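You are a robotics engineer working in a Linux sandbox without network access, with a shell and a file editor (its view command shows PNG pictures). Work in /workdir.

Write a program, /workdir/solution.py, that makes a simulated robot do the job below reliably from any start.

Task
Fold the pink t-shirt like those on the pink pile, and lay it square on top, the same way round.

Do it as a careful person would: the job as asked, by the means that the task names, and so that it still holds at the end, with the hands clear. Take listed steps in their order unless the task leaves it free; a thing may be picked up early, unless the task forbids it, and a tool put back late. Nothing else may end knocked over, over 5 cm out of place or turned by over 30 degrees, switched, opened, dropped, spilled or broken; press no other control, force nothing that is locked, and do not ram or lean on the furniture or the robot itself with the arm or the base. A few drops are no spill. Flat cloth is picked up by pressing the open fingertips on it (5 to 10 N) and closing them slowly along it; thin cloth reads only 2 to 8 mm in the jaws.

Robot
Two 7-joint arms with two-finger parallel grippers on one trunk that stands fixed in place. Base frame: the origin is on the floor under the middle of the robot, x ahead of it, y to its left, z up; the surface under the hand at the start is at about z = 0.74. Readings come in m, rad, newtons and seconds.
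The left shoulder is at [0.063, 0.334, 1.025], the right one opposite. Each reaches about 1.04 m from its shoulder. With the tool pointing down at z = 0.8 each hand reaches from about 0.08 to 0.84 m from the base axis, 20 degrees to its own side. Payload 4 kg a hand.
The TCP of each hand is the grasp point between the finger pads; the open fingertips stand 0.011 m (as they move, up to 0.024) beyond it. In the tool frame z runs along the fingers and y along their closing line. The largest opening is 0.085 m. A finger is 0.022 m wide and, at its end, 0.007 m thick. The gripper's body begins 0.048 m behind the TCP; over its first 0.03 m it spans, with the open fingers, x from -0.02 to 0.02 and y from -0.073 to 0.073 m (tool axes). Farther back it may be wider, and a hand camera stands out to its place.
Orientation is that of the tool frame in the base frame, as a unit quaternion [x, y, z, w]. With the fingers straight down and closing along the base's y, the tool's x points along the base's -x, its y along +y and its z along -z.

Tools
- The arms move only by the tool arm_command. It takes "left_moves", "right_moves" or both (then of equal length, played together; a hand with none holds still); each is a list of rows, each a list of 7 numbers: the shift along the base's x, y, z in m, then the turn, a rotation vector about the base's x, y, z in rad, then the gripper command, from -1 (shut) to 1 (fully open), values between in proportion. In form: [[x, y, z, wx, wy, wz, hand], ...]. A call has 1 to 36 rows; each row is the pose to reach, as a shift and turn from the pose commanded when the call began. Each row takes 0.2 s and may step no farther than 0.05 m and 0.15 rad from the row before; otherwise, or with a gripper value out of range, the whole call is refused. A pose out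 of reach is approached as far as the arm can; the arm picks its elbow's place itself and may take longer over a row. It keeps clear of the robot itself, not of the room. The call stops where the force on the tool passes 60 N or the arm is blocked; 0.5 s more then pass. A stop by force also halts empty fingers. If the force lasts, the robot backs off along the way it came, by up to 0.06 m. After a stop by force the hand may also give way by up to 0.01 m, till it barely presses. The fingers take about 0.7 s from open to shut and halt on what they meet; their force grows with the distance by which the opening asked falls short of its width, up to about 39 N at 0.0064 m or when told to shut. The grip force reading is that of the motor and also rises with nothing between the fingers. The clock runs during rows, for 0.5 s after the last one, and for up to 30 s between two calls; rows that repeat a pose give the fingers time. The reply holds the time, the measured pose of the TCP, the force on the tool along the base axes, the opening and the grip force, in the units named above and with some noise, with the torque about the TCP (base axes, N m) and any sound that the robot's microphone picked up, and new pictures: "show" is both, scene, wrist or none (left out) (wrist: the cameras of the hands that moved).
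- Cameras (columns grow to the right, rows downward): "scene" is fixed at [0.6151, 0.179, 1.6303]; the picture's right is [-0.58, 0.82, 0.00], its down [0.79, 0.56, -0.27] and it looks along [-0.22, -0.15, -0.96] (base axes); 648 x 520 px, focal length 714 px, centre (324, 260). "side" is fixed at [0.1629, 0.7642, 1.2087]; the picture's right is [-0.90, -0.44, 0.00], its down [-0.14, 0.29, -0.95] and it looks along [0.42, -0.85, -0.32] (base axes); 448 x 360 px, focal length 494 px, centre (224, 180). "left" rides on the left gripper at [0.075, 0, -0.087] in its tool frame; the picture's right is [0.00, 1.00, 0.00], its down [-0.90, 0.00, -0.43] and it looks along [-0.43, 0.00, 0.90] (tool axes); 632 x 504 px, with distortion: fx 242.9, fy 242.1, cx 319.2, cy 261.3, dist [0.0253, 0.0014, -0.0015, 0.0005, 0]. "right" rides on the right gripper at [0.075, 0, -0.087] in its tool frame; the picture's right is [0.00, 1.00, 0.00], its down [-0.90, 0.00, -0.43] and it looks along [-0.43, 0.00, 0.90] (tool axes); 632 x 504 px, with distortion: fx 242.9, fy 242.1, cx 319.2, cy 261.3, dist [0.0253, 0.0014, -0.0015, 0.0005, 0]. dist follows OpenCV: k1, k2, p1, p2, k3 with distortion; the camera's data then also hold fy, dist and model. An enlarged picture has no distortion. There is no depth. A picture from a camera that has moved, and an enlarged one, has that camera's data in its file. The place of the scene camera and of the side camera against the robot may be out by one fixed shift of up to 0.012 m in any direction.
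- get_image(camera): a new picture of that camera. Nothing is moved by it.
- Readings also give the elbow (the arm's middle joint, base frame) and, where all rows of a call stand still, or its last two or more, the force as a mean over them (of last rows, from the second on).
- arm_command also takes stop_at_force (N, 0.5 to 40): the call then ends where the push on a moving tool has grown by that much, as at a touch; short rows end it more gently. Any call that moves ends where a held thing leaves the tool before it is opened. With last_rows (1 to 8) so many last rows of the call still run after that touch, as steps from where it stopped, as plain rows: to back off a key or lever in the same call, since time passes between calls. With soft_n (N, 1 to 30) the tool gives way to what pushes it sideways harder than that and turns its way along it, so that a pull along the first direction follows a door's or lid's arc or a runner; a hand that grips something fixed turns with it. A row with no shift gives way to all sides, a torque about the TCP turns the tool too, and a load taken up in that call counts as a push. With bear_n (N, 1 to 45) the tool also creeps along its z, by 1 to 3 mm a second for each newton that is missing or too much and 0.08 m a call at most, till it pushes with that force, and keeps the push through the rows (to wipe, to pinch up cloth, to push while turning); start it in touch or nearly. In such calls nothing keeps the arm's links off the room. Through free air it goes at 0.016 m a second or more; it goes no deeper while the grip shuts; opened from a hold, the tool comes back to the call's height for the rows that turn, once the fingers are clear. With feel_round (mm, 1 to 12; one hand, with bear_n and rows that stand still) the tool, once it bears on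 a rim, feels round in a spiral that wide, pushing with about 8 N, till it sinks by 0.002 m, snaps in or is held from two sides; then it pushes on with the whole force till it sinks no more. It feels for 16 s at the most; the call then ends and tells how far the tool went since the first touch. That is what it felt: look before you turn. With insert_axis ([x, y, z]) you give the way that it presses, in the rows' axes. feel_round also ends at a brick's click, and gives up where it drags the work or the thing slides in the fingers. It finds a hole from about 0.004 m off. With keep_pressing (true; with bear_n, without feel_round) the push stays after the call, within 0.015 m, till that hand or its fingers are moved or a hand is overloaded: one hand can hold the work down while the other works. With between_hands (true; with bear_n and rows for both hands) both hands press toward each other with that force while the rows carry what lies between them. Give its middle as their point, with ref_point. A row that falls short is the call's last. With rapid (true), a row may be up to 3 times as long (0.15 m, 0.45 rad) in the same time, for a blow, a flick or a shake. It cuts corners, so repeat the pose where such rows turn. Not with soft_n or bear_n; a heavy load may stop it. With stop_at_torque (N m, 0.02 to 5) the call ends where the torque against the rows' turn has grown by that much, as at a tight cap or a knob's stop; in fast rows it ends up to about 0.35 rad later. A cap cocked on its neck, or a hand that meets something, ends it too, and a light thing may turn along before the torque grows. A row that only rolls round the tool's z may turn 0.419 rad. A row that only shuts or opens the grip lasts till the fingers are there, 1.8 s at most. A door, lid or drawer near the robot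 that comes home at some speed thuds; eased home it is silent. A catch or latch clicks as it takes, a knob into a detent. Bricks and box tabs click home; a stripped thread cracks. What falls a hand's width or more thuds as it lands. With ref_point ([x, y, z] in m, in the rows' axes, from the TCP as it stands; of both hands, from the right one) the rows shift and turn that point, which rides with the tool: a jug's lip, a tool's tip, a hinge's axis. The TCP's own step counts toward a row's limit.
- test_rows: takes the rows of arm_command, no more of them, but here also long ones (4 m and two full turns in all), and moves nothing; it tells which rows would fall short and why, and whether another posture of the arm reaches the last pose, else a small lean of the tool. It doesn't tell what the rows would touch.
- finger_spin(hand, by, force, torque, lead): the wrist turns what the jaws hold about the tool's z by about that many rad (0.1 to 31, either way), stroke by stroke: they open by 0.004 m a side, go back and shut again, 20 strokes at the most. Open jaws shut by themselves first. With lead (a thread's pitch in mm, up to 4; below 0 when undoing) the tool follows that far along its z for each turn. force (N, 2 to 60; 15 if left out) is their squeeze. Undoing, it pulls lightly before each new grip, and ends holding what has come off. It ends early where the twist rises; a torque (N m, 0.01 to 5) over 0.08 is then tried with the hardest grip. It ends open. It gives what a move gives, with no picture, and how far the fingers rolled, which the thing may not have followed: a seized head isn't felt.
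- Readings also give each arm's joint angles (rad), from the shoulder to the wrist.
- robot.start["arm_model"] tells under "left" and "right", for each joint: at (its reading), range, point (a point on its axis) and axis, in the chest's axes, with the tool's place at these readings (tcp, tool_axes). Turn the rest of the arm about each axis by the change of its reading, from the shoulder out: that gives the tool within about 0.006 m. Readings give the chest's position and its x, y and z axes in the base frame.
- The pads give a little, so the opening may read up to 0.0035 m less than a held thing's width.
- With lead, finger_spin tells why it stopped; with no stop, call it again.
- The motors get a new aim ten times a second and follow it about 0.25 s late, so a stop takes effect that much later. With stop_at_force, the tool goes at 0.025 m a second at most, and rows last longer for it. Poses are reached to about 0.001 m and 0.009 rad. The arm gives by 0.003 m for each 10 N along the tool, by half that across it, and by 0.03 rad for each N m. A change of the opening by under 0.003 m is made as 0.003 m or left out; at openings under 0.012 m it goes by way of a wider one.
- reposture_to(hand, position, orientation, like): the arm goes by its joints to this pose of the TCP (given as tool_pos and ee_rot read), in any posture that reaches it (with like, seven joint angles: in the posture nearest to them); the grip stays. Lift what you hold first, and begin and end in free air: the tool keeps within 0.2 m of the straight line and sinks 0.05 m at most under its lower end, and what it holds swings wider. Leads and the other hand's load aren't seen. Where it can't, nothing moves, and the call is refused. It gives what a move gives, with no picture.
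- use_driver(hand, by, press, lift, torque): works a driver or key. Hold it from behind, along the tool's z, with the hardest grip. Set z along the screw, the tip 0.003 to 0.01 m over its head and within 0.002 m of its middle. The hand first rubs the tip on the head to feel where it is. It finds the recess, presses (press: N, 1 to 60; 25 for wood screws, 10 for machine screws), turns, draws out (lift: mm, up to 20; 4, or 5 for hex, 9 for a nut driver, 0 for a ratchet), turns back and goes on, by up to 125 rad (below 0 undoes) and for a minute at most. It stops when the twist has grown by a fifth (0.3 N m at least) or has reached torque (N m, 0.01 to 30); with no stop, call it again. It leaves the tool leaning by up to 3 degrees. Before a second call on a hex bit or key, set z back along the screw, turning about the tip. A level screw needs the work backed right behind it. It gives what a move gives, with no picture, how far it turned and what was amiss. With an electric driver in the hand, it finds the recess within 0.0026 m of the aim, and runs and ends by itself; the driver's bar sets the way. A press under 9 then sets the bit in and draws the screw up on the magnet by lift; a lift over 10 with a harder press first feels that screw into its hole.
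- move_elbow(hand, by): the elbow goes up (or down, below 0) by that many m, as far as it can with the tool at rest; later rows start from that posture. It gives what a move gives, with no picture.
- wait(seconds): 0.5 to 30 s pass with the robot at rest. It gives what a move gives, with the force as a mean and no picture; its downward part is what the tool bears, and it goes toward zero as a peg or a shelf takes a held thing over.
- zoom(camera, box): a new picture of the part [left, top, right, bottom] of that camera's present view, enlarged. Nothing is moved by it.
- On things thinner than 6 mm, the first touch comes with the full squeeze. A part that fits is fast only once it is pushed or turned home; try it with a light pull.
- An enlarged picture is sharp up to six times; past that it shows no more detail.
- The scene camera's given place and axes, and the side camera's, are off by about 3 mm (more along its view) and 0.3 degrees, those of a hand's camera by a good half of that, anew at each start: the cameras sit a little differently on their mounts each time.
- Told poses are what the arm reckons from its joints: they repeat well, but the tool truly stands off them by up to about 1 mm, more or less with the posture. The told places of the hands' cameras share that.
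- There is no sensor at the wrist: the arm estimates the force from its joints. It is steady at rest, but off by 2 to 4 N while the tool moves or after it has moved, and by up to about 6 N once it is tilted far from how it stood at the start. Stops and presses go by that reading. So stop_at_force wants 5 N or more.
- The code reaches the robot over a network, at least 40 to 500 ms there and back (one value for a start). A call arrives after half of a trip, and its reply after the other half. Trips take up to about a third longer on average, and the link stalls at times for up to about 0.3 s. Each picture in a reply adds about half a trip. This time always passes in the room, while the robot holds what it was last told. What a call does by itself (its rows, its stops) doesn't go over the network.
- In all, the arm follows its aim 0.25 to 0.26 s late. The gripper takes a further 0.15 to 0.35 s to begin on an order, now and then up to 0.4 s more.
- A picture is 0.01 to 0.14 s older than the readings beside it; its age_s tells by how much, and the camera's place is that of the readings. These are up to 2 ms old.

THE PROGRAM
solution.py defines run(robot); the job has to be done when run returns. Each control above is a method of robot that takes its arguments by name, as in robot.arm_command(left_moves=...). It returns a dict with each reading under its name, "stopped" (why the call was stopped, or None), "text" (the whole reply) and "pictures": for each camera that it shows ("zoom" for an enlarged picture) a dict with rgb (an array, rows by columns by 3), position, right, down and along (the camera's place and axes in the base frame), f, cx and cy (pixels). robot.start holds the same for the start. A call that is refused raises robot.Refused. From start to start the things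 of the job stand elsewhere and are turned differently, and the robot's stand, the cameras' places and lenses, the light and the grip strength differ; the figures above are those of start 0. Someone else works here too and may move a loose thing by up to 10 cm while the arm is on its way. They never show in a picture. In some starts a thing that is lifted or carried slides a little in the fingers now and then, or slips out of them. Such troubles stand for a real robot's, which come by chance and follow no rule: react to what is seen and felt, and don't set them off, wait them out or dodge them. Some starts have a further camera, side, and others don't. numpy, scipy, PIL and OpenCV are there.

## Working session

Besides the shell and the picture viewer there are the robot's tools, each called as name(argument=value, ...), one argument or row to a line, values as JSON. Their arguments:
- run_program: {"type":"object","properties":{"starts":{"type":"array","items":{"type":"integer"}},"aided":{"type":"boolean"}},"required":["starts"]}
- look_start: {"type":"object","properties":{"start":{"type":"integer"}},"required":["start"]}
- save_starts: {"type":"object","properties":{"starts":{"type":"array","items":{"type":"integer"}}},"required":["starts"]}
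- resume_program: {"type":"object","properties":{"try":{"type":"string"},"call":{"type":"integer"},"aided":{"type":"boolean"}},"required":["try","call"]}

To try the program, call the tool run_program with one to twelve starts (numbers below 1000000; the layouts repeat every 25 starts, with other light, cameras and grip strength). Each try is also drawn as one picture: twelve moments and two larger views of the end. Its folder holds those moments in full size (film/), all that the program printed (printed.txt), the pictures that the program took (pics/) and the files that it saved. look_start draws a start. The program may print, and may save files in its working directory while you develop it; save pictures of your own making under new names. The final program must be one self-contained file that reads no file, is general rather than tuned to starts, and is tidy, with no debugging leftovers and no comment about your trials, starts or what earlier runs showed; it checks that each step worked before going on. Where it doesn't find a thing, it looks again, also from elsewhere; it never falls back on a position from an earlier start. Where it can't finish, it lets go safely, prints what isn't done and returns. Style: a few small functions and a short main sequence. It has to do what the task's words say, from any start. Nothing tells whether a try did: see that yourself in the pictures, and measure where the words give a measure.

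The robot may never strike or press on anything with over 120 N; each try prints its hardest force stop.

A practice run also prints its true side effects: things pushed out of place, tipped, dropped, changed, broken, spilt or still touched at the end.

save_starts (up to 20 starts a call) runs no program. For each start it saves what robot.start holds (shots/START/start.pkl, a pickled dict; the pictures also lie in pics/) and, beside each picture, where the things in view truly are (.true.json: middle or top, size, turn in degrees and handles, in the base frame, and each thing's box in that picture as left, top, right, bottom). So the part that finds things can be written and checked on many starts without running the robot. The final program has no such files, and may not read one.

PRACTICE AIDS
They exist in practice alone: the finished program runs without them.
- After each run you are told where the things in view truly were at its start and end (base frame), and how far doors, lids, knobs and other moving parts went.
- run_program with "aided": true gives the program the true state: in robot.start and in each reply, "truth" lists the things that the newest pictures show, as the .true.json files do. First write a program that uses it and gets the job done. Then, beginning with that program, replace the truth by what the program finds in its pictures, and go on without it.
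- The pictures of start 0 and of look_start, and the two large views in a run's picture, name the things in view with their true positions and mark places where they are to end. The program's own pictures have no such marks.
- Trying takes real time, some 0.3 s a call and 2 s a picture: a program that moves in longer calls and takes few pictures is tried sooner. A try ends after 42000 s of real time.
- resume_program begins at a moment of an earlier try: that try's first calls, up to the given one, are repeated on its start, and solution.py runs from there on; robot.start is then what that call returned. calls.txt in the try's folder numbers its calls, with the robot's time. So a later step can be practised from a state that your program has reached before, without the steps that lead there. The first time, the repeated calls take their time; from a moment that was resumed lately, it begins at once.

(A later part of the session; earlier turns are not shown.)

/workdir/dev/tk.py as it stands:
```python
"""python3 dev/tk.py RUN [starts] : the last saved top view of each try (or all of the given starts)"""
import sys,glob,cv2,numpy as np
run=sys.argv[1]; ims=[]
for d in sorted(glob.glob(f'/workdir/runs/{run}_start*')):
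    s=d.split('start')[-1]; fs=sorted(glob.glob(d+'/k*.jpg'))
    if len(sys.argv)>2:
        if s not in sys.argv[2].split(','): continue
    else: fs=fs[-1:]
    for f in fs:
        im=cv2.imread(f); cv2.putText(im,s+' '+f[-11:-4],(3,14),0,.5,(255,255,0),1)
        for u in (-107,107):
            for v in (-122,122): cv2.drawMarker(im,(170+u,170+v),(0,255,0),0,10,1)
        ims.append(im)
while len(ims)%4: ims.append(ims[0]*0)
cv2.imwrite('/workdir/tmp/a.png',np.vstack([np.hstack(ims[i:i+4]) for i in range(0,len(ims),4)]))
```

run_program(
  starts=[402,427,452,409,434,424,449,416,441,410,419,423],
)

```text
start 402: the program ran to its end; ended at 258 s after 104 calls; force stops 0; side effects: none; picture: runs/023_start402/film.png
truly, at the start (base frame, m): pink t-shirt middle [0.589, 0.007, 0.766], its own corners (two of the hem, then the upper outer ends) [[0.542, 0.022, 0.742], [0.597, -0.005, 0.767], [0.489, 0.083, 0.742], [0.571, -0.079, 0.741]], the middle of its top edge [0.655, 0.115, 0.743], 20% lying open; folded pink t-shirt middle [0.613, -0.384, 0.771], turned -69.0 degrees; folded pink t-shirt middle [0.621, -0.372, 0.75], turned -72.0 degrees
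truly, at the end (base frame, m): pink t-shirt middle [0.616, -0.394, 0.794], its own corners (two of the hem, then the upper outer ends) [[0.715, -0.292, 0.783], [0.75, -0.428, 0.784], [0.627, -0.33, 0.79], [0.648, -0.41, 0.791]], the middle of its top edge [0.725, -0.359, 0.786], 27% lying open; folded pink t-shirt middle [0.613, -0.384, 0.771], turned -69.0 degrees
The t-shirt lies folded on the pile.

start 427: the program ran to its end; ended at 753 s after 334 calls; force stops 0; side effects: none; picture: runs/023_start427/film.png
truly, at the start (base frame, m): pink t-shirt middle [0.589, 0.007, 0.766], its own corners (two of the hem, then the upper outer ends) [[0.542, 0.022, 0.742], [0.597, -0.005, 0.767], [0.489, 0.083, 0.742], [0.571, -0.079, 0.741]], the middle of its top edge [0.655, 0.115, 0.743], 20% lying open; folded pink t-shirt middle [0.613, -0.384, 0.771], turned -69.0 degrees; folded pink t-shirt middle [0.621, -0.372, 0.75], turned -72.0 degrees
truly, at the end (base frame, m): pink t-shirt middle [0.501, 0.069, 0.749], its own corners (two of the hem, then the upper outer ends) [[0.392, -0.205, 0.751], [0.57, -0.037, 0.742], [0.383, 0.294, 0.75], [0.723, 0.003, 0.747]], the middle of its top edge [0.564, 0.242, 0.742], 52% lying open
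Setback: the t-shirt slipped or caught on the way
Setback: the t-shirt slipped or caught on the way
Setback: an edge of the t-shirt is not where it belongs
Setback: an edge of the t-shirt is not where it belongs
Setback: an edge of the t-shirt is not where it belongs
Not done: an edge of the t-shirt is not where it belongs.

start 452: the program ran to its end; ended at 281 s after 118 calls; force stops 0; side effects: none; picture: runs/023_start452/film.png
truly, at the start (base frame, m): pink t-shirt middle [0.589, 0.007, 0.766], its own corners (two of the hem, then the upper outer ends) [[0.542, 0.022, 0.742], [0.597, -0.005, 0.767], [0.489, 0.083, 0.742], [0.571, -0.079, 0.741]], the middle of its top edge [0.655, 0.115, 0.743], 20% lying open; folded pink t-shirt middle [0.613, -0.384, 0.771], turned -69.0 degrees; folded pink t-shirt middle [0.621, -0.372, 0.75], turned -72.0 degrees
truly, at the end (base frame, m): pink t-shirt middle [0.608, -0.388, 0.794], its own corners (two of the hem, then the upper outer ends) [[0.722, -0.297, 0.779], [0.749, -0.395, 0.792], [0.63, -0.322, 0.79], [0.631, -0.406, 0.794]], the middle of its top edge [0.709, -0.36, 0.788], 26% lying open
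The t-shirt lies folded on the pile.

start 409: the program ran to its end; ended at 264 s after 115 calls; force stops 0; side effects: none; picture: runs/023_start409/film.png
truly, at the start (base frame, m): pink t-shirt middle [0.489, 0.052, 0.766], its own corners (two of the hem, then the upper outer ends) [[0.456, 0.09, 0.742], [0.489, 0.037, 0.767], [0.443, 0.17, 0.742], [0.428, -0.011, 0.741]], the middle of its top edge [0.601, 0.109, 0.743], 20% lying open; folded pink t-shirt middle [0.5, -0.332, 0.771], turned -81.0 degrees; folded pink t-shirt middle [0.511, -0.32, 0.75], turned -83.0 degrees
truly, at the end (base frame, m): pink t-shirt middle [0.502, -0.33, 0.795], its own corners (two of the hem, then the upper outer ends) [[0.616, -0.222, 0.782], [0.607, -0.398, 0.79], [0.529, -0.277, 0.789], [0.565, -0.344, 0.794]], the middle of its top edge [0.618, -0.323, 0.782], 26% lying open; folded pink t-shirt middle [0.498, -0.333, 0.771], turned -81.0 degrees
The t-shirt lies folded on the pile.

start 434: the program ran to its end; ended at 273 s after 115 calls; force stops 0; side effects: none; picture: runs/023_start434/film.png
truly, at the start (base frame, m): pink t-shirt middle [0.489, 0.052, 0.766], its own corners (two of the hem, then the upper outer ends) [[0.456, 0.09, 0.742], [0.489, 0.037, 0.767], [0.443, 0.17, 0.742], [0.428, -0.011, 0.741]], the middle of its top edge [0.601, 0.109, 0.743], 20% lying open; folded pink t-shirt middle [0.5, -0.332, 0.771], turned -81.0 degrees; folded pink t-shirt middle [0.511, -0.32, 0.75], turned -83.0 degrees
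truly, at the end (base frame, m): pink t-shirt middle [0.501, -0.337, 0.795], its own corners (two of the hem, then the upper outer ends) [[0.619, -0.279, 0.781], [0.62, -0.381, 0.793], [0.533, -0.278, 0.79], [0.554, -0.363, 0.792]], the middle of its top edge [0.616, -0.322, 0.79], 25% lying open; folded pink t-shirt middle [0.5, -0.332, 0.771], turned -81.0 degrees
The t-shirt lies folded on the pile.

start 424: the program ran to its end; ended at 262 s after 114 calls; force stops 0; side effects: none; picture: runs/023_start424/film.png
truly, at the start (base frame, m): pink t-shirt middle [0.613, 0.024, 0.766], its own corners (two of the hem, then the upper outer ends) [[0.579, 0.06, 0.742], [0.614, 0.009, 0.767], [0.564, 0.139, 0.742], [0.555, -0.042, 0.741]], the middle of its top edge [0.724, 0.084, 0.743], 20% lying open; folded pink t-shirt middle [0.556, -0.338, 0.771], turned -90.0 degrees; folded pink t-shirt middle [0.565, -0.335, 0.75], turned -93.0 degrees
truly, at the end (base frame, m): pink t-shirt middle [0.565, -0.343, 0.794], its own corners (two of the hem, then the upper outer ends) [[0.691, -0.257, 0.786], [0.67, -0.399, 0.789], [0.62, -0.299, 0.792], [0.606, -0.351, 0.79]], the middle of its top edge [0.678, -0.328, 0.782], 27% lying open
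The t-shirt lies folded on the pile.

start 449: the program ran to its end; ended at 249 s after 108 calls; force stops 0; side effects: none; picture: runs/023_start449/film.png
truly, at the start (base frame, m): pink t-shirt middle [0.613, 0.024, 0.766], its own corners (two of the hem, then the upper outer ends) [[0.579, 0.06, 0.742], [0.614, 0.009, 0.767], [0.564, 0.139, 0.742], [0.555, -0.042, 0.741]], the middle of its top edge [0.724, 0.084, 0.743], 20% lying open; folded pink t-shirt middle [0.556, -0.338, 0.771], turned -90.0 degrees; folded pink t-shirt middle [0.565, -0.335, 0.75], turned -93.0 degrees
truly, at the end (base frame, m): pink t-shirt middle [0.554, -0.346, 0.794], its own corners (two of the hem, then the upper outer ends) [[0.686, -0.282, 0.78], [0.683, -0.397, 0.784], [0.576, -0.287, 0.79], [0.563, -0.368, 0.793]], the middle of its top edge [0.664, -0.352, 0.788], 26% lying open
The t-shirt lies folded on the pile.

start 416: the program ran to its end; ended at 1250 s after 529 calls; force stops 0; side effects: none; picture: runs/023_start416/film.png
truly, at the start (base frame, m): pink t-shirt middle [0.493, 0.054, 0.766], its own corners (two of the hem, then the upper outer ends) [[0.443, 0.055, 0.742], [0.504, 0.044, 0.767], [0.376, 0.1, 0.742], [0.499, -0.034, 0.741]], the middle of its top edge [0.527, 0.175, 0.743], 20% lying open; folded pink t-shirt middle [0.533, -0.358, 0.771], turned -69.0 degrees; folded pink t-shirt middle [0.542, -0.346, 0.75], turned -71.0 degrees
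truly, at the end (base frame, m): pink t-shirt middle [0.535, -0.36, 0.795], its own corners (two of the hem, then the upper outer ends) [[0.632, -0.272, 0.789], [0.684, -0.392, 0.778], [0.547, -0.293, 0.799], [0.595, -0.379, 0.802]], the middle of its top edge [0.642, -0.344, 0.788], 26% lying open; folded pink t-shirt middle [0.532, -0.361, 0.771], turned -70.0 degrees
Setback: the collar is not in the middle
Setback: the collar is not in the middle
Setback: the collar is not in the middle
The t-shirt lies folded on the pile.

start 441: the program ran to its end; ended at 253 s after 108 calls; force stops 0; side effects: none; picture: runs/023_start441/film.png
truly, at the start (base frame, m): pink t-shirt middle [0.493, 0.054, 0.766], its own corners (two of the hem, then the upper outer ends) [[0.443, 0.055, 0.742], [0.504, 0.044, 0.767], [0.376, 0.1, 0.742], [0.499, -0.034, 0.741]], the middle of its top edge [0.527, 0.175, 0.743], 20% lying open; folded pink t-shirt middle [0.533, -0.358, 0.771], turned -69.0 degrees; folded pink t-shirt middle [0.542, -0.346, 0.75], turned -71.0 degrees
truly, at the end (base frame, m): pink t-shirt middle [0.532, -0.363, 0.796], its own corners (two of the hem, then the upper outer ends) [[0.634, -0.29, 0.784], [0.658, -0.372, 0.792], [0.536, -0.294, 0.792], [0.562, -0.383, 0.794]], the middle of its top edge [0.648, -0.332, 0.785], 25% lying open; folded pink t-shirt middle [0.533, -0.358, 0.771], turned -69.0 degrees
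The t-shirt lies folded on the pile.

start 410: the program ran to its end; ended at 278 s after 116 calls; force stops 0; side effects: none; picture: runs/023_start410/film.png
truly, at the start (base frame, m): pink t-shirt middle [0.473, 0.129, 0.766], its own corners (two of the hem, then the upper outer ends) [[0.432, 0.158, 0.742], [0.477, 0.114, 0.767], [0.402, 0.233, 0.742], [0.428, 0.053, 0.741]], the middle of its top edge [0.569, 0.21, 0.743], 20% lying open; folded pink t-shirt middle [0.449, -0.21, 0.771], turned -76.0 degrees; folded pink t-shirt middle [0.459, -0.197, 0.75], turned -78.0 degrees
truly, at the end (base frame, m): pink t-shirt middle [0.441, -0.212, 0.794], its own corners (two of the hem, then the upper outer ends) [[0.566, -0.152, 0.783], [0.578, -0.225, 0.787], [0.472, -0.144, 0.792], [0.48, -0.271, 0.795]], the middle of its top edge [0.552, -0.196, 0.789], 25% lying open
The t-shirt lies folded on the pile.

start 419: the program ran to its end; ended at 315 s after 119 calls; force stops 0; side effects: none; picture: runs/023_start419/film.png
truly, at the start (base frame, m): pink t-shirt middle [0.519, 0.141, 0.766], its own corners (two of the hem, then the upper outer ends) [[0.484, 0.176, 0.742], [0.52, 0.126, 0.767], [0.466, 0.255, 0.742], [0.462, 0.073, 0.741]], the middle of its top edge [0.628, 0.204, 0.743], 20% lying open; folded pink t-shirt middle [0.521, -0.155, 0.771], turned -81.0 degrees; folded pink t-shirt middle [0.533, -0.143, 0.75], turned -84.0 degrees
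truly, at the end (base frame, m): pink t-shirt middle [0.524, -0.156, 0.795], its own corners (two of the hem, then the upper outer ends) [[0.626, -0.125, 0.793], [0.631, -0.212, 0.794], [0.587, -0.109, 0.792], [0.572, -0.213, 0.799]], the middle of its top edge [0.643, -0.134, 0.786], 25% lying open
The t-shirt lies folded on the pile.

start 423: the program ran to its end; ended at 272 s after 108 calls; force stops 0; side effects: none; picture: runs/023_start423/film.png
truly, at the start (base frame, m): pink t-shirt middle [0.607, -0.014, 0.766], its own corners (two of the hem, then the upper outer ends) [[0.567, 0.016, 0.742], [0.61, -0.029, 0.767], [0.539, 0.092, 0.742], [0.56, -0.088, 0.741]], the middle of its top edge [0.706, 0.063, 0.743], 20% lying open; folded pink t-shirt middle [0.576, -0.283, 0.771], turned -94.0 degrees; folded pink t-shirt middle [0.586, -0.284, 0.75], turned -96.0 degrees
truly, at the end (base frame, m): pink t-shirt middle [0.574, -0.281, 0.799], its own corners (two of the hem, then the upper outer ends) [[0.662, -0.263, 0.809], [0.68, -0.355, 0.786], [0.616, -0.242, 0.793], [0.582, -0.304, 0.804]], the middle of its top edge [0.692, -0.3, 0.782], 24% lying open
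The t-shirt lies folded on the pile.
```

```bash
cd /workdir; grep -vE '^#' runs/023_start427/log.txt | cut -c1-200; grep -B3 '^setback the t-shirt slip' runs/023_start427/log.txt | cut -c1-420
```

```text
variant 0 {}
pile [0.611, -0.386, 0.322, 0.772] table [0.33, -0.698] [1.12, 0.604]
state [0.561, -0.175, -2.566] 0.011 0.035 0.0 False
middle [0.58, 0.04] tip [0.5, 0.068] 2.807 -0.057
far end [0.592, -0.048] -1.389
gap 0.47
state [0.646, 0.191, 0.672] 0.005 0.106 0.037 False
plan 0.7570000290870667 [0.848, 0.08, 0.0] ('left', 'right')
shoulder hang [-0.189, -0.09] turn -0.683
hem [[0.145, -0.345], [-0.165, -0.327]]
state [0.853, 0.076, -0.066] 0.005 0.177 1.0 False
side 1 [[0.268, -0.115], [0.254, -0.14], [0.125, -0.474], [0.192, -0.449], [0.193, -0.404]]
frame [0.852, 0.08, -0.039] 0.006 [0.608, 0.174, -0.009] [0.365, 0.491]
side -1 [[-0.27, -0.123], [-0.258, -0.148], [-0.125, -0.478], [-0.161, -0.453], [-0.165, -0.408]]
frame [0.843, 0.066, -0.05] 0.004 [0.605, 0.075, -0.023] [0.187, 0.489]
packet [0.759, 0.07, 3.063] [0.187, 0.242] 0.913
swing -1.3 (0.06, 0.1) 3.424
packet [0.564, 0.085, 1.713] [0.186, 0.242] 0.919
pile [0.611, -0.386, 0.322, 0.772]
stack -1.391
grip 0.004 0.005 [0.154, 0.699, 0.109] [0.13, 0.301, 0.038]
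setback the t-shirt slipped or caught on the way
state [0.728, 0.073, -0.932] 0.01 0.048 0.0 False
middle [0.58, 0.04] tip [0.44, 0.208] 2.128 0.622
far end [0.592, 0.196] -1.125
gap 0.345
state [0.607, -0.006, 0.24] 0.01 0.053 0.0 False
middle [0.58, 0.04] tip [0.376, -0.133] -2.238 -1.0
far end [0.664, 0.008] -1.344
gap 0.468
state [0.62, 0.161, 0.532] 0.006 0.093 0.0 False
plan 0.7519999742507935 [0.848, 0.08, 0.0] ('left', 'right')
shoulder hang [-0.189, -0.09] turn -0.536
hem [[0.151, -0.345], [-0.161, -0.317]]
state [0.845, 0.086, -0.039] 0.006 0.175 0.988 False
side 1 [[0.26, -0.109], [0.25, -0.134], [0.125, -0.483], [0.195, -0.458], [0.194, -0.413]]
frame [0.85, 0.077, -0.039] 0.007 [0.599, 0.17, 0.0] [0.362, 0.492]
side -1 [[-0.269, -0.126], [-0.253, -0.151], [-0.125, -0.471], [-0.159, -0.446], [-0.162, -0.401]]
frame [0.837, 0.072, -0.024] 0.005 [0.596, 0.075, -0.023] [0.19, 0.486]
packet [0.751, 0.073, 3.058] [0.197, 0.244] 0.924
swing -1.3 (0.06, 0.1) 3.488
packet [0.557, 0.093, 1.816] [0.191, 0.248] 0.93
pile [0.611, -0.386, 0.322, 0.772]
stack -1.494
grip 0.004 0.005 [0.25, 0.682, 0.174] [0.237, 0.289, 0.073]
setback the t-shirt slipped or caught on the way
REPOSTURE clock: 509.5
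left_tool_pos: [0.4198, 0.6191, 1.1046]
left_ee_rot: [0.956, 0.294, 0.0, -0.002]
left_force: [2.4, -1.4, 0.4]
left_torque: [0.25, 0.1, -0.09]
left_grip_width: 0.0351
left_grasp_force: 0.1
left_joint angles: [-0.719, 0.36, -0.063, 1.229, 0.024, 1.553, 0.061]
left_elbow: [0.1671, 0.4309, 1.4191]
right_tool_pos: [0.6017, 0.1855, 0.8815]
right_ee_rot: [0.984, 0.116, 0.05, -0.128]
right_force: [0.8, 0.0, 0.4]
right_torque: [-0.03, 0.18, 0.15]
right_grip_width: 0.0356
right_grasp_force: 0.1
right_joint angles: [0.679, 1.061, -0.049, 0.674, -0.124, 1.183, -0.429]
right_elbow: [0.3491, -0
state [0.393, -0.011, -1.786] 0.01 0.047 0.0 False
middle [0.58, 0.04] tip [0.438, 0.188] 2.276 0.474
far end [0.63, 0.206] -1.126
gap 0.321
state [0.607, -0.01, 0.293] 0.01 0.048 0.0 False
middle [0.58, 0.04] tip [0.376, -0.115] -2.244 -1.0
far end [0.64, 0.022] -1.335
gap 0.47
state [0.573, 0.26, 0.931] 0.006 0.097 0.159 False
setback an edge of the t-shirt is not where it belongs
state [0.564, 0.266, 0.954] 0.006 0.095 0.159 False
middle [0.58, 0.04] tip [0.387, 0.287] 2.544 0.206
far end [0.658, 0.02] -1.295
gap 0.47
state [0.576, 0.255, 0.989] 0.006 0.094 0.146 False
setback an edge of the t-shirt is not where it belongs
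state [0.568, 0.26, 1.003] 0.006 0.092 0.146 False
middle [0.58, 0.04] tip [0.386, 0.289] 2.407 0.343
far end [0.588, -0.004] -1.569
gap 0.468
state [0.582, 0.25, 0.971] 0.006 0.093 0.134 False
setback an edge of the t-shirt is not where it belongs
stack -1.391
grip 0.004 0.005 [0.154, 0.699, 0.109] [0.13, 0.301, 0.038]
#95 t=220.3 real=1836 rows=34 | l:[0.4783, 0.1741, 0.7737] F[1.9, -0.7, 0.0] w0.0043 e[0.25, 0.09, 1.32] q [0.9, 0.8, 0.3, 2.4, -0.7, -0.6, -0.3] | r:[0.6395, 0.1798, 0.7745] F[-1.6, 1.6, 2.2] w0.0049 e[0.27, 0.02, 1.12] q [1.0, 1.3, 1.0, 0.7, -0.9, 1.2, -0.4] STOP stopped in row 1 (left hand): the arm was blocked (forearm on the other arm); the commanded pose is now the measured one
setback the t-shirt slipped or caught on the way
--
stack -1.494
grip 0.004 0.005 [0.25, 0.682, 0.174] [0.237, 0.289, 0.073]
#210 t=485.9 real=3518 rows=36 | l:[0.4598, 0.171, 0.7772] F[1.9, -2.7, -0.3] w0.0041 e[0.35, 0.2, 1.3] q [0.4, 0.9, -0.5, 2.3, -1.2, -1.0, 0.3] | r:[0.6202, 0.2007, 0.7734] F[1.2, 0.6, 0.5] w0.0049 e[0.27, 0.01, 1.14] q [1.0, 1.3, 0.8, 0.7, -0.8, 1.1, -0.3] STOP stopped in row 2 (right hand): the arm was blocked; the commanded pose is now the measured one
setback the t-shirt slipped or caught on the way
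```

```bash
cd /workdir && grep -vE '^#' runs/023_start416/log.txt | cut -c1-200; grep -E '^(swing|grip|stack|check|again)' runs/023_start441/log.txt; cd dev; python3 tk.py 023
```

```text
variant 0 {}
pile [0.537, -0.359, 0.33, 0.778] table [0.234, -0.646] [1.03, 0.65]
state [0.592, 0.135, 0.054] 0.011 0.036 0.0 False
middle [0.54, 0.04] tip [0.393, 0.08] 2.792 -0.042
far end [0.608, -0.04] -1.489
gap 0.47
state [0.642, 0.232, 0.798] 0.004 0.115 0.195 False
plan 0.1889999955892563 [0.748, 0.1, 0.0] ('left', 'right')
shoulder hang [-0.189, -0.09] turn -0.791
hem [[0.149, -0.353], [-0.141, -0.327]]
state [0.75, 0.085, -0.066] 0.006 0.17 0.988 False
side 1 [[0.244, -0.11], [0.236, -0.135], [0.125, -0.481], [0.179, -0.456], [0.181, -0.411]]
frame [0.752, 0.086, -0.049] 0.005 [0.507, 0.189, -0.045] [0.368, 0.49]
side -1 [[-0.274, -0.125], [-0.259, -0.15], [-0.125, -0.465], [-0.161, -0.44], [-0.166, -0.395]]
frame [0.741, 0.081, -0.027] 0.004 [0.502, 0.089, -0.043] [0.185, 0.489]
packet [0.658, 0.081, 3.119] [0.191, 0.246] 0.93
swing -1.3 (0.06, 0.1) 3.521
packet [0.476, 0.082, 1.853] [0.191, 0.237] 0.944
pile [0.537, -0.358, 0.33, 0.778]
stack -1.523
grip 0.006 0.007 [0.287, 0.391, 0.113] [0.277, -0.006, 0.011]
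check [-0.105, -0.127] [0.106, 0.116] [0.02, 0.124] 0.046 [-0.104, 0.058] 0.013
tuck [-0.104, 0.058]
check [-0.093, -0.129] [0.109, 0.117] [0.025, 0.123] 0.045 [0.107, 0.05] 0.005
setback the collar is not in the middle
state [0.641, 0.048, 0.69] 0.01 0.067 0.0 False
middle [0.54, 0.04] tip [0.497, 0.177] 1.916 0.834
far end [0.65, 0.054] -1.478
gap 0.47
state [0.459, 0.296, 1.179] 0.008 0.093 0.293 True
middle [0.54, 0.04] tip [0.373, -0.156] -2.325 -1.0
far end [0.57, 0.06] -1.229
gap 0.47
state [0.612, -0.097, -0.93] 0.005 0.117 0.122 False
plan 0.14399999380111694 [0.748, 0.1, 0.0] ('left', 'right')
shoulder hang [-0.189, -0.09] turn 0.915
hem [[0.163, -0.301], [-0.123, -0.345]]
state [0.748, 0.099, 0.04] 0.005 0.169 0.988 False
side 1 [[0.263, -0.125], [0.247, -0.15], [0.125, -0.463], [0.163, -0.438], [0.165, -0.393]]
frame [0.745, 0.11, 0.06] 0.004 [0.498, 0.16, 0.192] [0.356, 0.484]
side -1 [[-0.26, -0.122], [-0.246, -0.147], [-0.125, -0.481], [-0.163, -0.456], [-0.166, -0.411]]
frame [0.745, 0.098, 0.041] 0.003 [0.499, 0.086, 0.055] [0.181, 0.499]
REPOSTURE clock: 485.0
left_tool_pos: [0.7662, 0.1676, 0.8687]
left_ee_rot: [0.688, 0.72, -0.035, 0.09]
left_force: [-1.7, 0.7, 1.2]
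left_torque: [-0.06, -0.25, 0.06]
left_grip_width: 0.0355
left_grasp_force: 0.0
left_joint angles: [0.243, 1.115, 0.339, 0.59, -0.476, 1.374, -1.646]
left_elbow: [0.429, 0.2449, 1.2079]
right_tool_pos: [0.4196, -0.6195, 1.1047]
right_ee_rot: [0.955, -0.296, 0.001, 0.002]
right_force: [0.9, 0.7, 3.5]
right_torque: [0.01, 0.14, 0.05]
right_grip_width: 0.0352
right_grasp_force: 0.0
right_joint angles: [-0.731, 0.36, -0.082, 1.229, 0.031, 1.552, 0.054]
right_elbow: [0.1659, -0
packet [0.665, 0.096, -3.11] [0.187, 0.257] 0.892
swing -1.3 (0.06, 0.1) 3.54
packet [0.473, 0.092, 1.902] [0.192, 0.251] 0.894
pile [0.538, -0.361, 0.322, 0.778]
stack -1.581
grip 0.006 0.007 [0.343, 0.48, 0.165] [0.33, 0.099, 0.039]
check [-0.097, -0.13] [0.112, 0.117] [0.026, 0.113] 0.045 [0.109, 0.053] 0.009
setback the collar is not in the middle
state [0.508, 0.075, 2.911] 0.01 0.054 0.0 True
middle [0.54, 0.04] tip [0.49, 0.179] 1.955 0.795
far end [0.632, 0.026] -1.061
gap 0.47
state [0.583, 0.169, 0.524] 0.009 0.087 0.0 True
middle [0.54, 0.04] tip [0.364, -0.174] -2.456 -1.0
far end [0.62, 0.03] -1.022
gap 0.47
state [0.604, -0.119, -0.908] 0.005 0.117 0.134 False
plan 0.1420000046491623 [0.748, 0.1, 0.0] ('left', 'right')
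shoulder hang [-0.189, -0.09] turn 0.902
hem [[0.165, -0.317], [-0.133, -0.345]]
state [0.746, 0.095, -0.027] 0.005 0.166 1.0 False
side 1 [[0.234, -0.121], [0.226, -0.146], [0.125, -0.464], [0.175, -0.439], [0.176, -0.394]]
frame [0.749, 0.107, 0.042] 0.004 [0.502, 0.182, 0.055] [0.357, 0.487]
side -1 [[-0.264, -0.122], [-0.249, -0.147], [-0.125, -0.477], [-0.164, -0.452], [-0.166, -0.407]]
frame [0.744, 0.1, 0.047] 0.003 [0.5, 0.086, 0.057] [0.181, 0.494]
REPOSTURE clock: 804.9
left_tool_pos: [0.7631, 0.1818, 0.8655]
left_ee_rot: [0.678, 0.711, -0.105, 0.157]
left_force: [-0.8, -0.9, -0.1]
left_torque: [-0.01, -0.15, 0.04]
left_grip_width: 0.0355
left_grasp_force: 0.2
left_joint angles: [0.138, 1.087, 0.288, 0.714, -0.649, 1.318, -1.475]
left_elbow: [0.431, 0.284, 1.2189]
right_tool_pos: [0.4201, -0.6198, 1.1042]
right_ee_rot: [0.956, -0.295, -0.002, 0.001]
right_force: [-0.2, 0.9, 2.1]
right_torque: [-0.16, 0.04, 0.12]
right_grip_width: 0.0355
right_grasp_force: 0.1
right_joint angles: [-0.737, 0.365, -0.091, 1.222, 0.035, 1.559, 0.052]
right_elbow: [0.
packet [0.66, 0.096, -3.089] [0.185, 0.25] 0.922
swing -1.3 (0.06, 0.1) 3.58
packet [0.469, 0.086, 1.888] [0.187, 0.241] 0.923
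pile [0.538, -0.361, 0.322, 0.778]
stack -1.566
grip 0.006 0.007 [0.319, 0.475, 0.165] [0.307, -0.001, 0.008]
check [-0.097, -0.125] [0.106, 0.12] [0.026, 0.119] 0.044 [0.104, 0.056] 0.008
setback the collar is not in the middle
state [0.489, 0.068, 2.81] 0.009 0.064 0.0 True
middle [0.54, 0.04] tip [0.499, 0.171] 1.909 0.841
far end [0.602, 0.024] -1.158
gap 0.47
state [0.449, 0.29, 1.103] 0.009 0.085 0.146 True
middle [0.54, 0.04] tip [0.362, -0.174] -2.436 -1.0
far end [0.61, 0.044] -1.156
gap 0.47
state [0.615, -0.115, -0.9] 0.005 0.122 0.171 False
plan 0.14499999582767487 [0.748, 0.1, 0.0] ('left', 'right')
shoulder hang [-0.189, -0.09] turn 0.902
hem [[0.167, -0.323], [-0.127, -0.359]]
state [0.751, 0.106, 0.062] 0.006 0.168 1.0 False
side 1 [[0.237, -0.091], [0.22, -0.116], [0.125, -0.47], [0.173, -0.445], [0.172, -0.4]]
frame [0.748, 0.111, 0.055] 0.004 [0.499, 0.183, 0.067] [0.356, 0.49]
side -1 [[-0.264, -0.124], [-0.25, -0.149], [-0.125, -0.482], [-0.161, -0.457], [-0.165, -0.412]]
frame [0.745, 0.1, 0.042] 0.003 [0.501, 0.088, 0.054] [0.18, 0.495]
REPOSTURE clock: 1121.1
left_tool_pos: [0.7649, 0.1811, 0.8658]
left_ee_rot: [0.679, 0.709, -0.106, 0.155]
left_force: [-2.6, -0.3, -0.7]
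left_torque: [-0.1, -0.33, 0.21]
left_grip_width: 0.0352
left_grasp_force: 0.1
left_joint angles: [0.143, 1.1, 0.309, 0.688, -0.663, 1.339, -1.478]
left_elbow: [0.4331, 0.282, 1.2141]
right_tool_pos: [0.4203, -0.62, 1.1039]
right_ee_rot: [0.955, -0.296, 0.0, 0.001]
right_force: [-0.9, -0.8, 0.6]
right_torque: [0.07, 0.01, 0.15]
right_grip_width: 0.0348
right_grasp_force: 0.0
right_joint angles: [-0.724, 0.363, -0.072, 1.225, 0.026, 1.555, 0.058]
right_elbow: [0.168, -
packet [0.669, 0.097, -3.075] [0.183, 0.255] 0.914
swing 1.6 (0.06, 0.1) 3.701
REPOSTURE clock: 1174.3
left_tool_pos: [0.4205, 0.6199, 1.1043]
left_ee_rot: [0.955, 0.297, 0.0, 0.002]
left_force: [-0.1, 0.3, -0.2]
left_torque: [-0.02, 0.04, -0.06]
left_grip_width: 0.0352
left_grasp_force: 0.1
left_joint angles: [-0.712, 0.363, -0.045, 1.222, 0.012, 1.559, 0.065]
left_elbow: [0.1699, 0.4319, 1.418]
right_tool_pos: [0.5656, -0.0399, 0.8524]
right_ee_rot: [0.988, 0.046, -0.131, 0.071]
right_force: [-2.7, 1.8, 1.3]
right_torque: [-0.2, -0.4, 0.28]
right_grip_width: 0.0355
right_grasp_force: 0.0
right_joint angles: [0.576, 1.07, 0.171, 0.754, -0.131, 1.623, -0.365]
right_elbow: [0.373, 
packet [0.47, 0.053, -1.491] [0.189, 0.244] 0.924
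pile [0.537, -0.361, 0.328, 0.778]
stack 1.819
grip 0.006 0.006 [-3.065, -0.1, -0.014] [0.072, 0.809, 0.06]
REPOSTURE clock: 1227.1
left_tool_pos: [0.3922, -0.3209, 0.9023]
left_ee_rot: [0.784, -0.576, 0.201, -0.113]
left_force: [-0.7, 0.4, 1.8]
left_torque: [-0.27, 0.09, 0.14]
left_grip_width: 0.0348
left_grasp_force: 0.0
left_joint angles: [1.194, 1.025, -0.236, 0.777, 0.672, 1.232, -0.225]
left_elbow: [0.197, -0.0021, 1.244]
right_tool_pos: [0.42, -0.6201, 1.1044]
right_ee_rot: [0.955, -0.296, 0.002, 0.001]
right_force: [-1.8, 1.0, -0.2]
right_torque: [-0.06, -0.21, 0.22]
right_grip_width: 0.0352
right_grasp_force: 0.1
right_joint angles: [-0.73, 0.36, -0.079, 1.229, 0.03, 1.552, 0.056]
right_elbow: [0.166
check [-0.107, -0.116] [0.107, 0.126] [0.013, 0.126] 0.045 [-0.106, 0.061] 0.011
tuck [-0.106, 0.061]
check [-0.1, -0.115] [0.108, 0.126] [0.015, 0.127] 0.045 [0.106, 0.084] 0.009
swing -1.3 (0.06, 0.1) 2.628
stack -1.553
grip 0.006 0.006 [0.326, 0.378, 0.136] [0.319, -0.003, 0.008]
check [-0.099, -0.125] [0.107, 0.128] [0.009, 0.134] 0.046 [0.105, 0.064] 0.007
```

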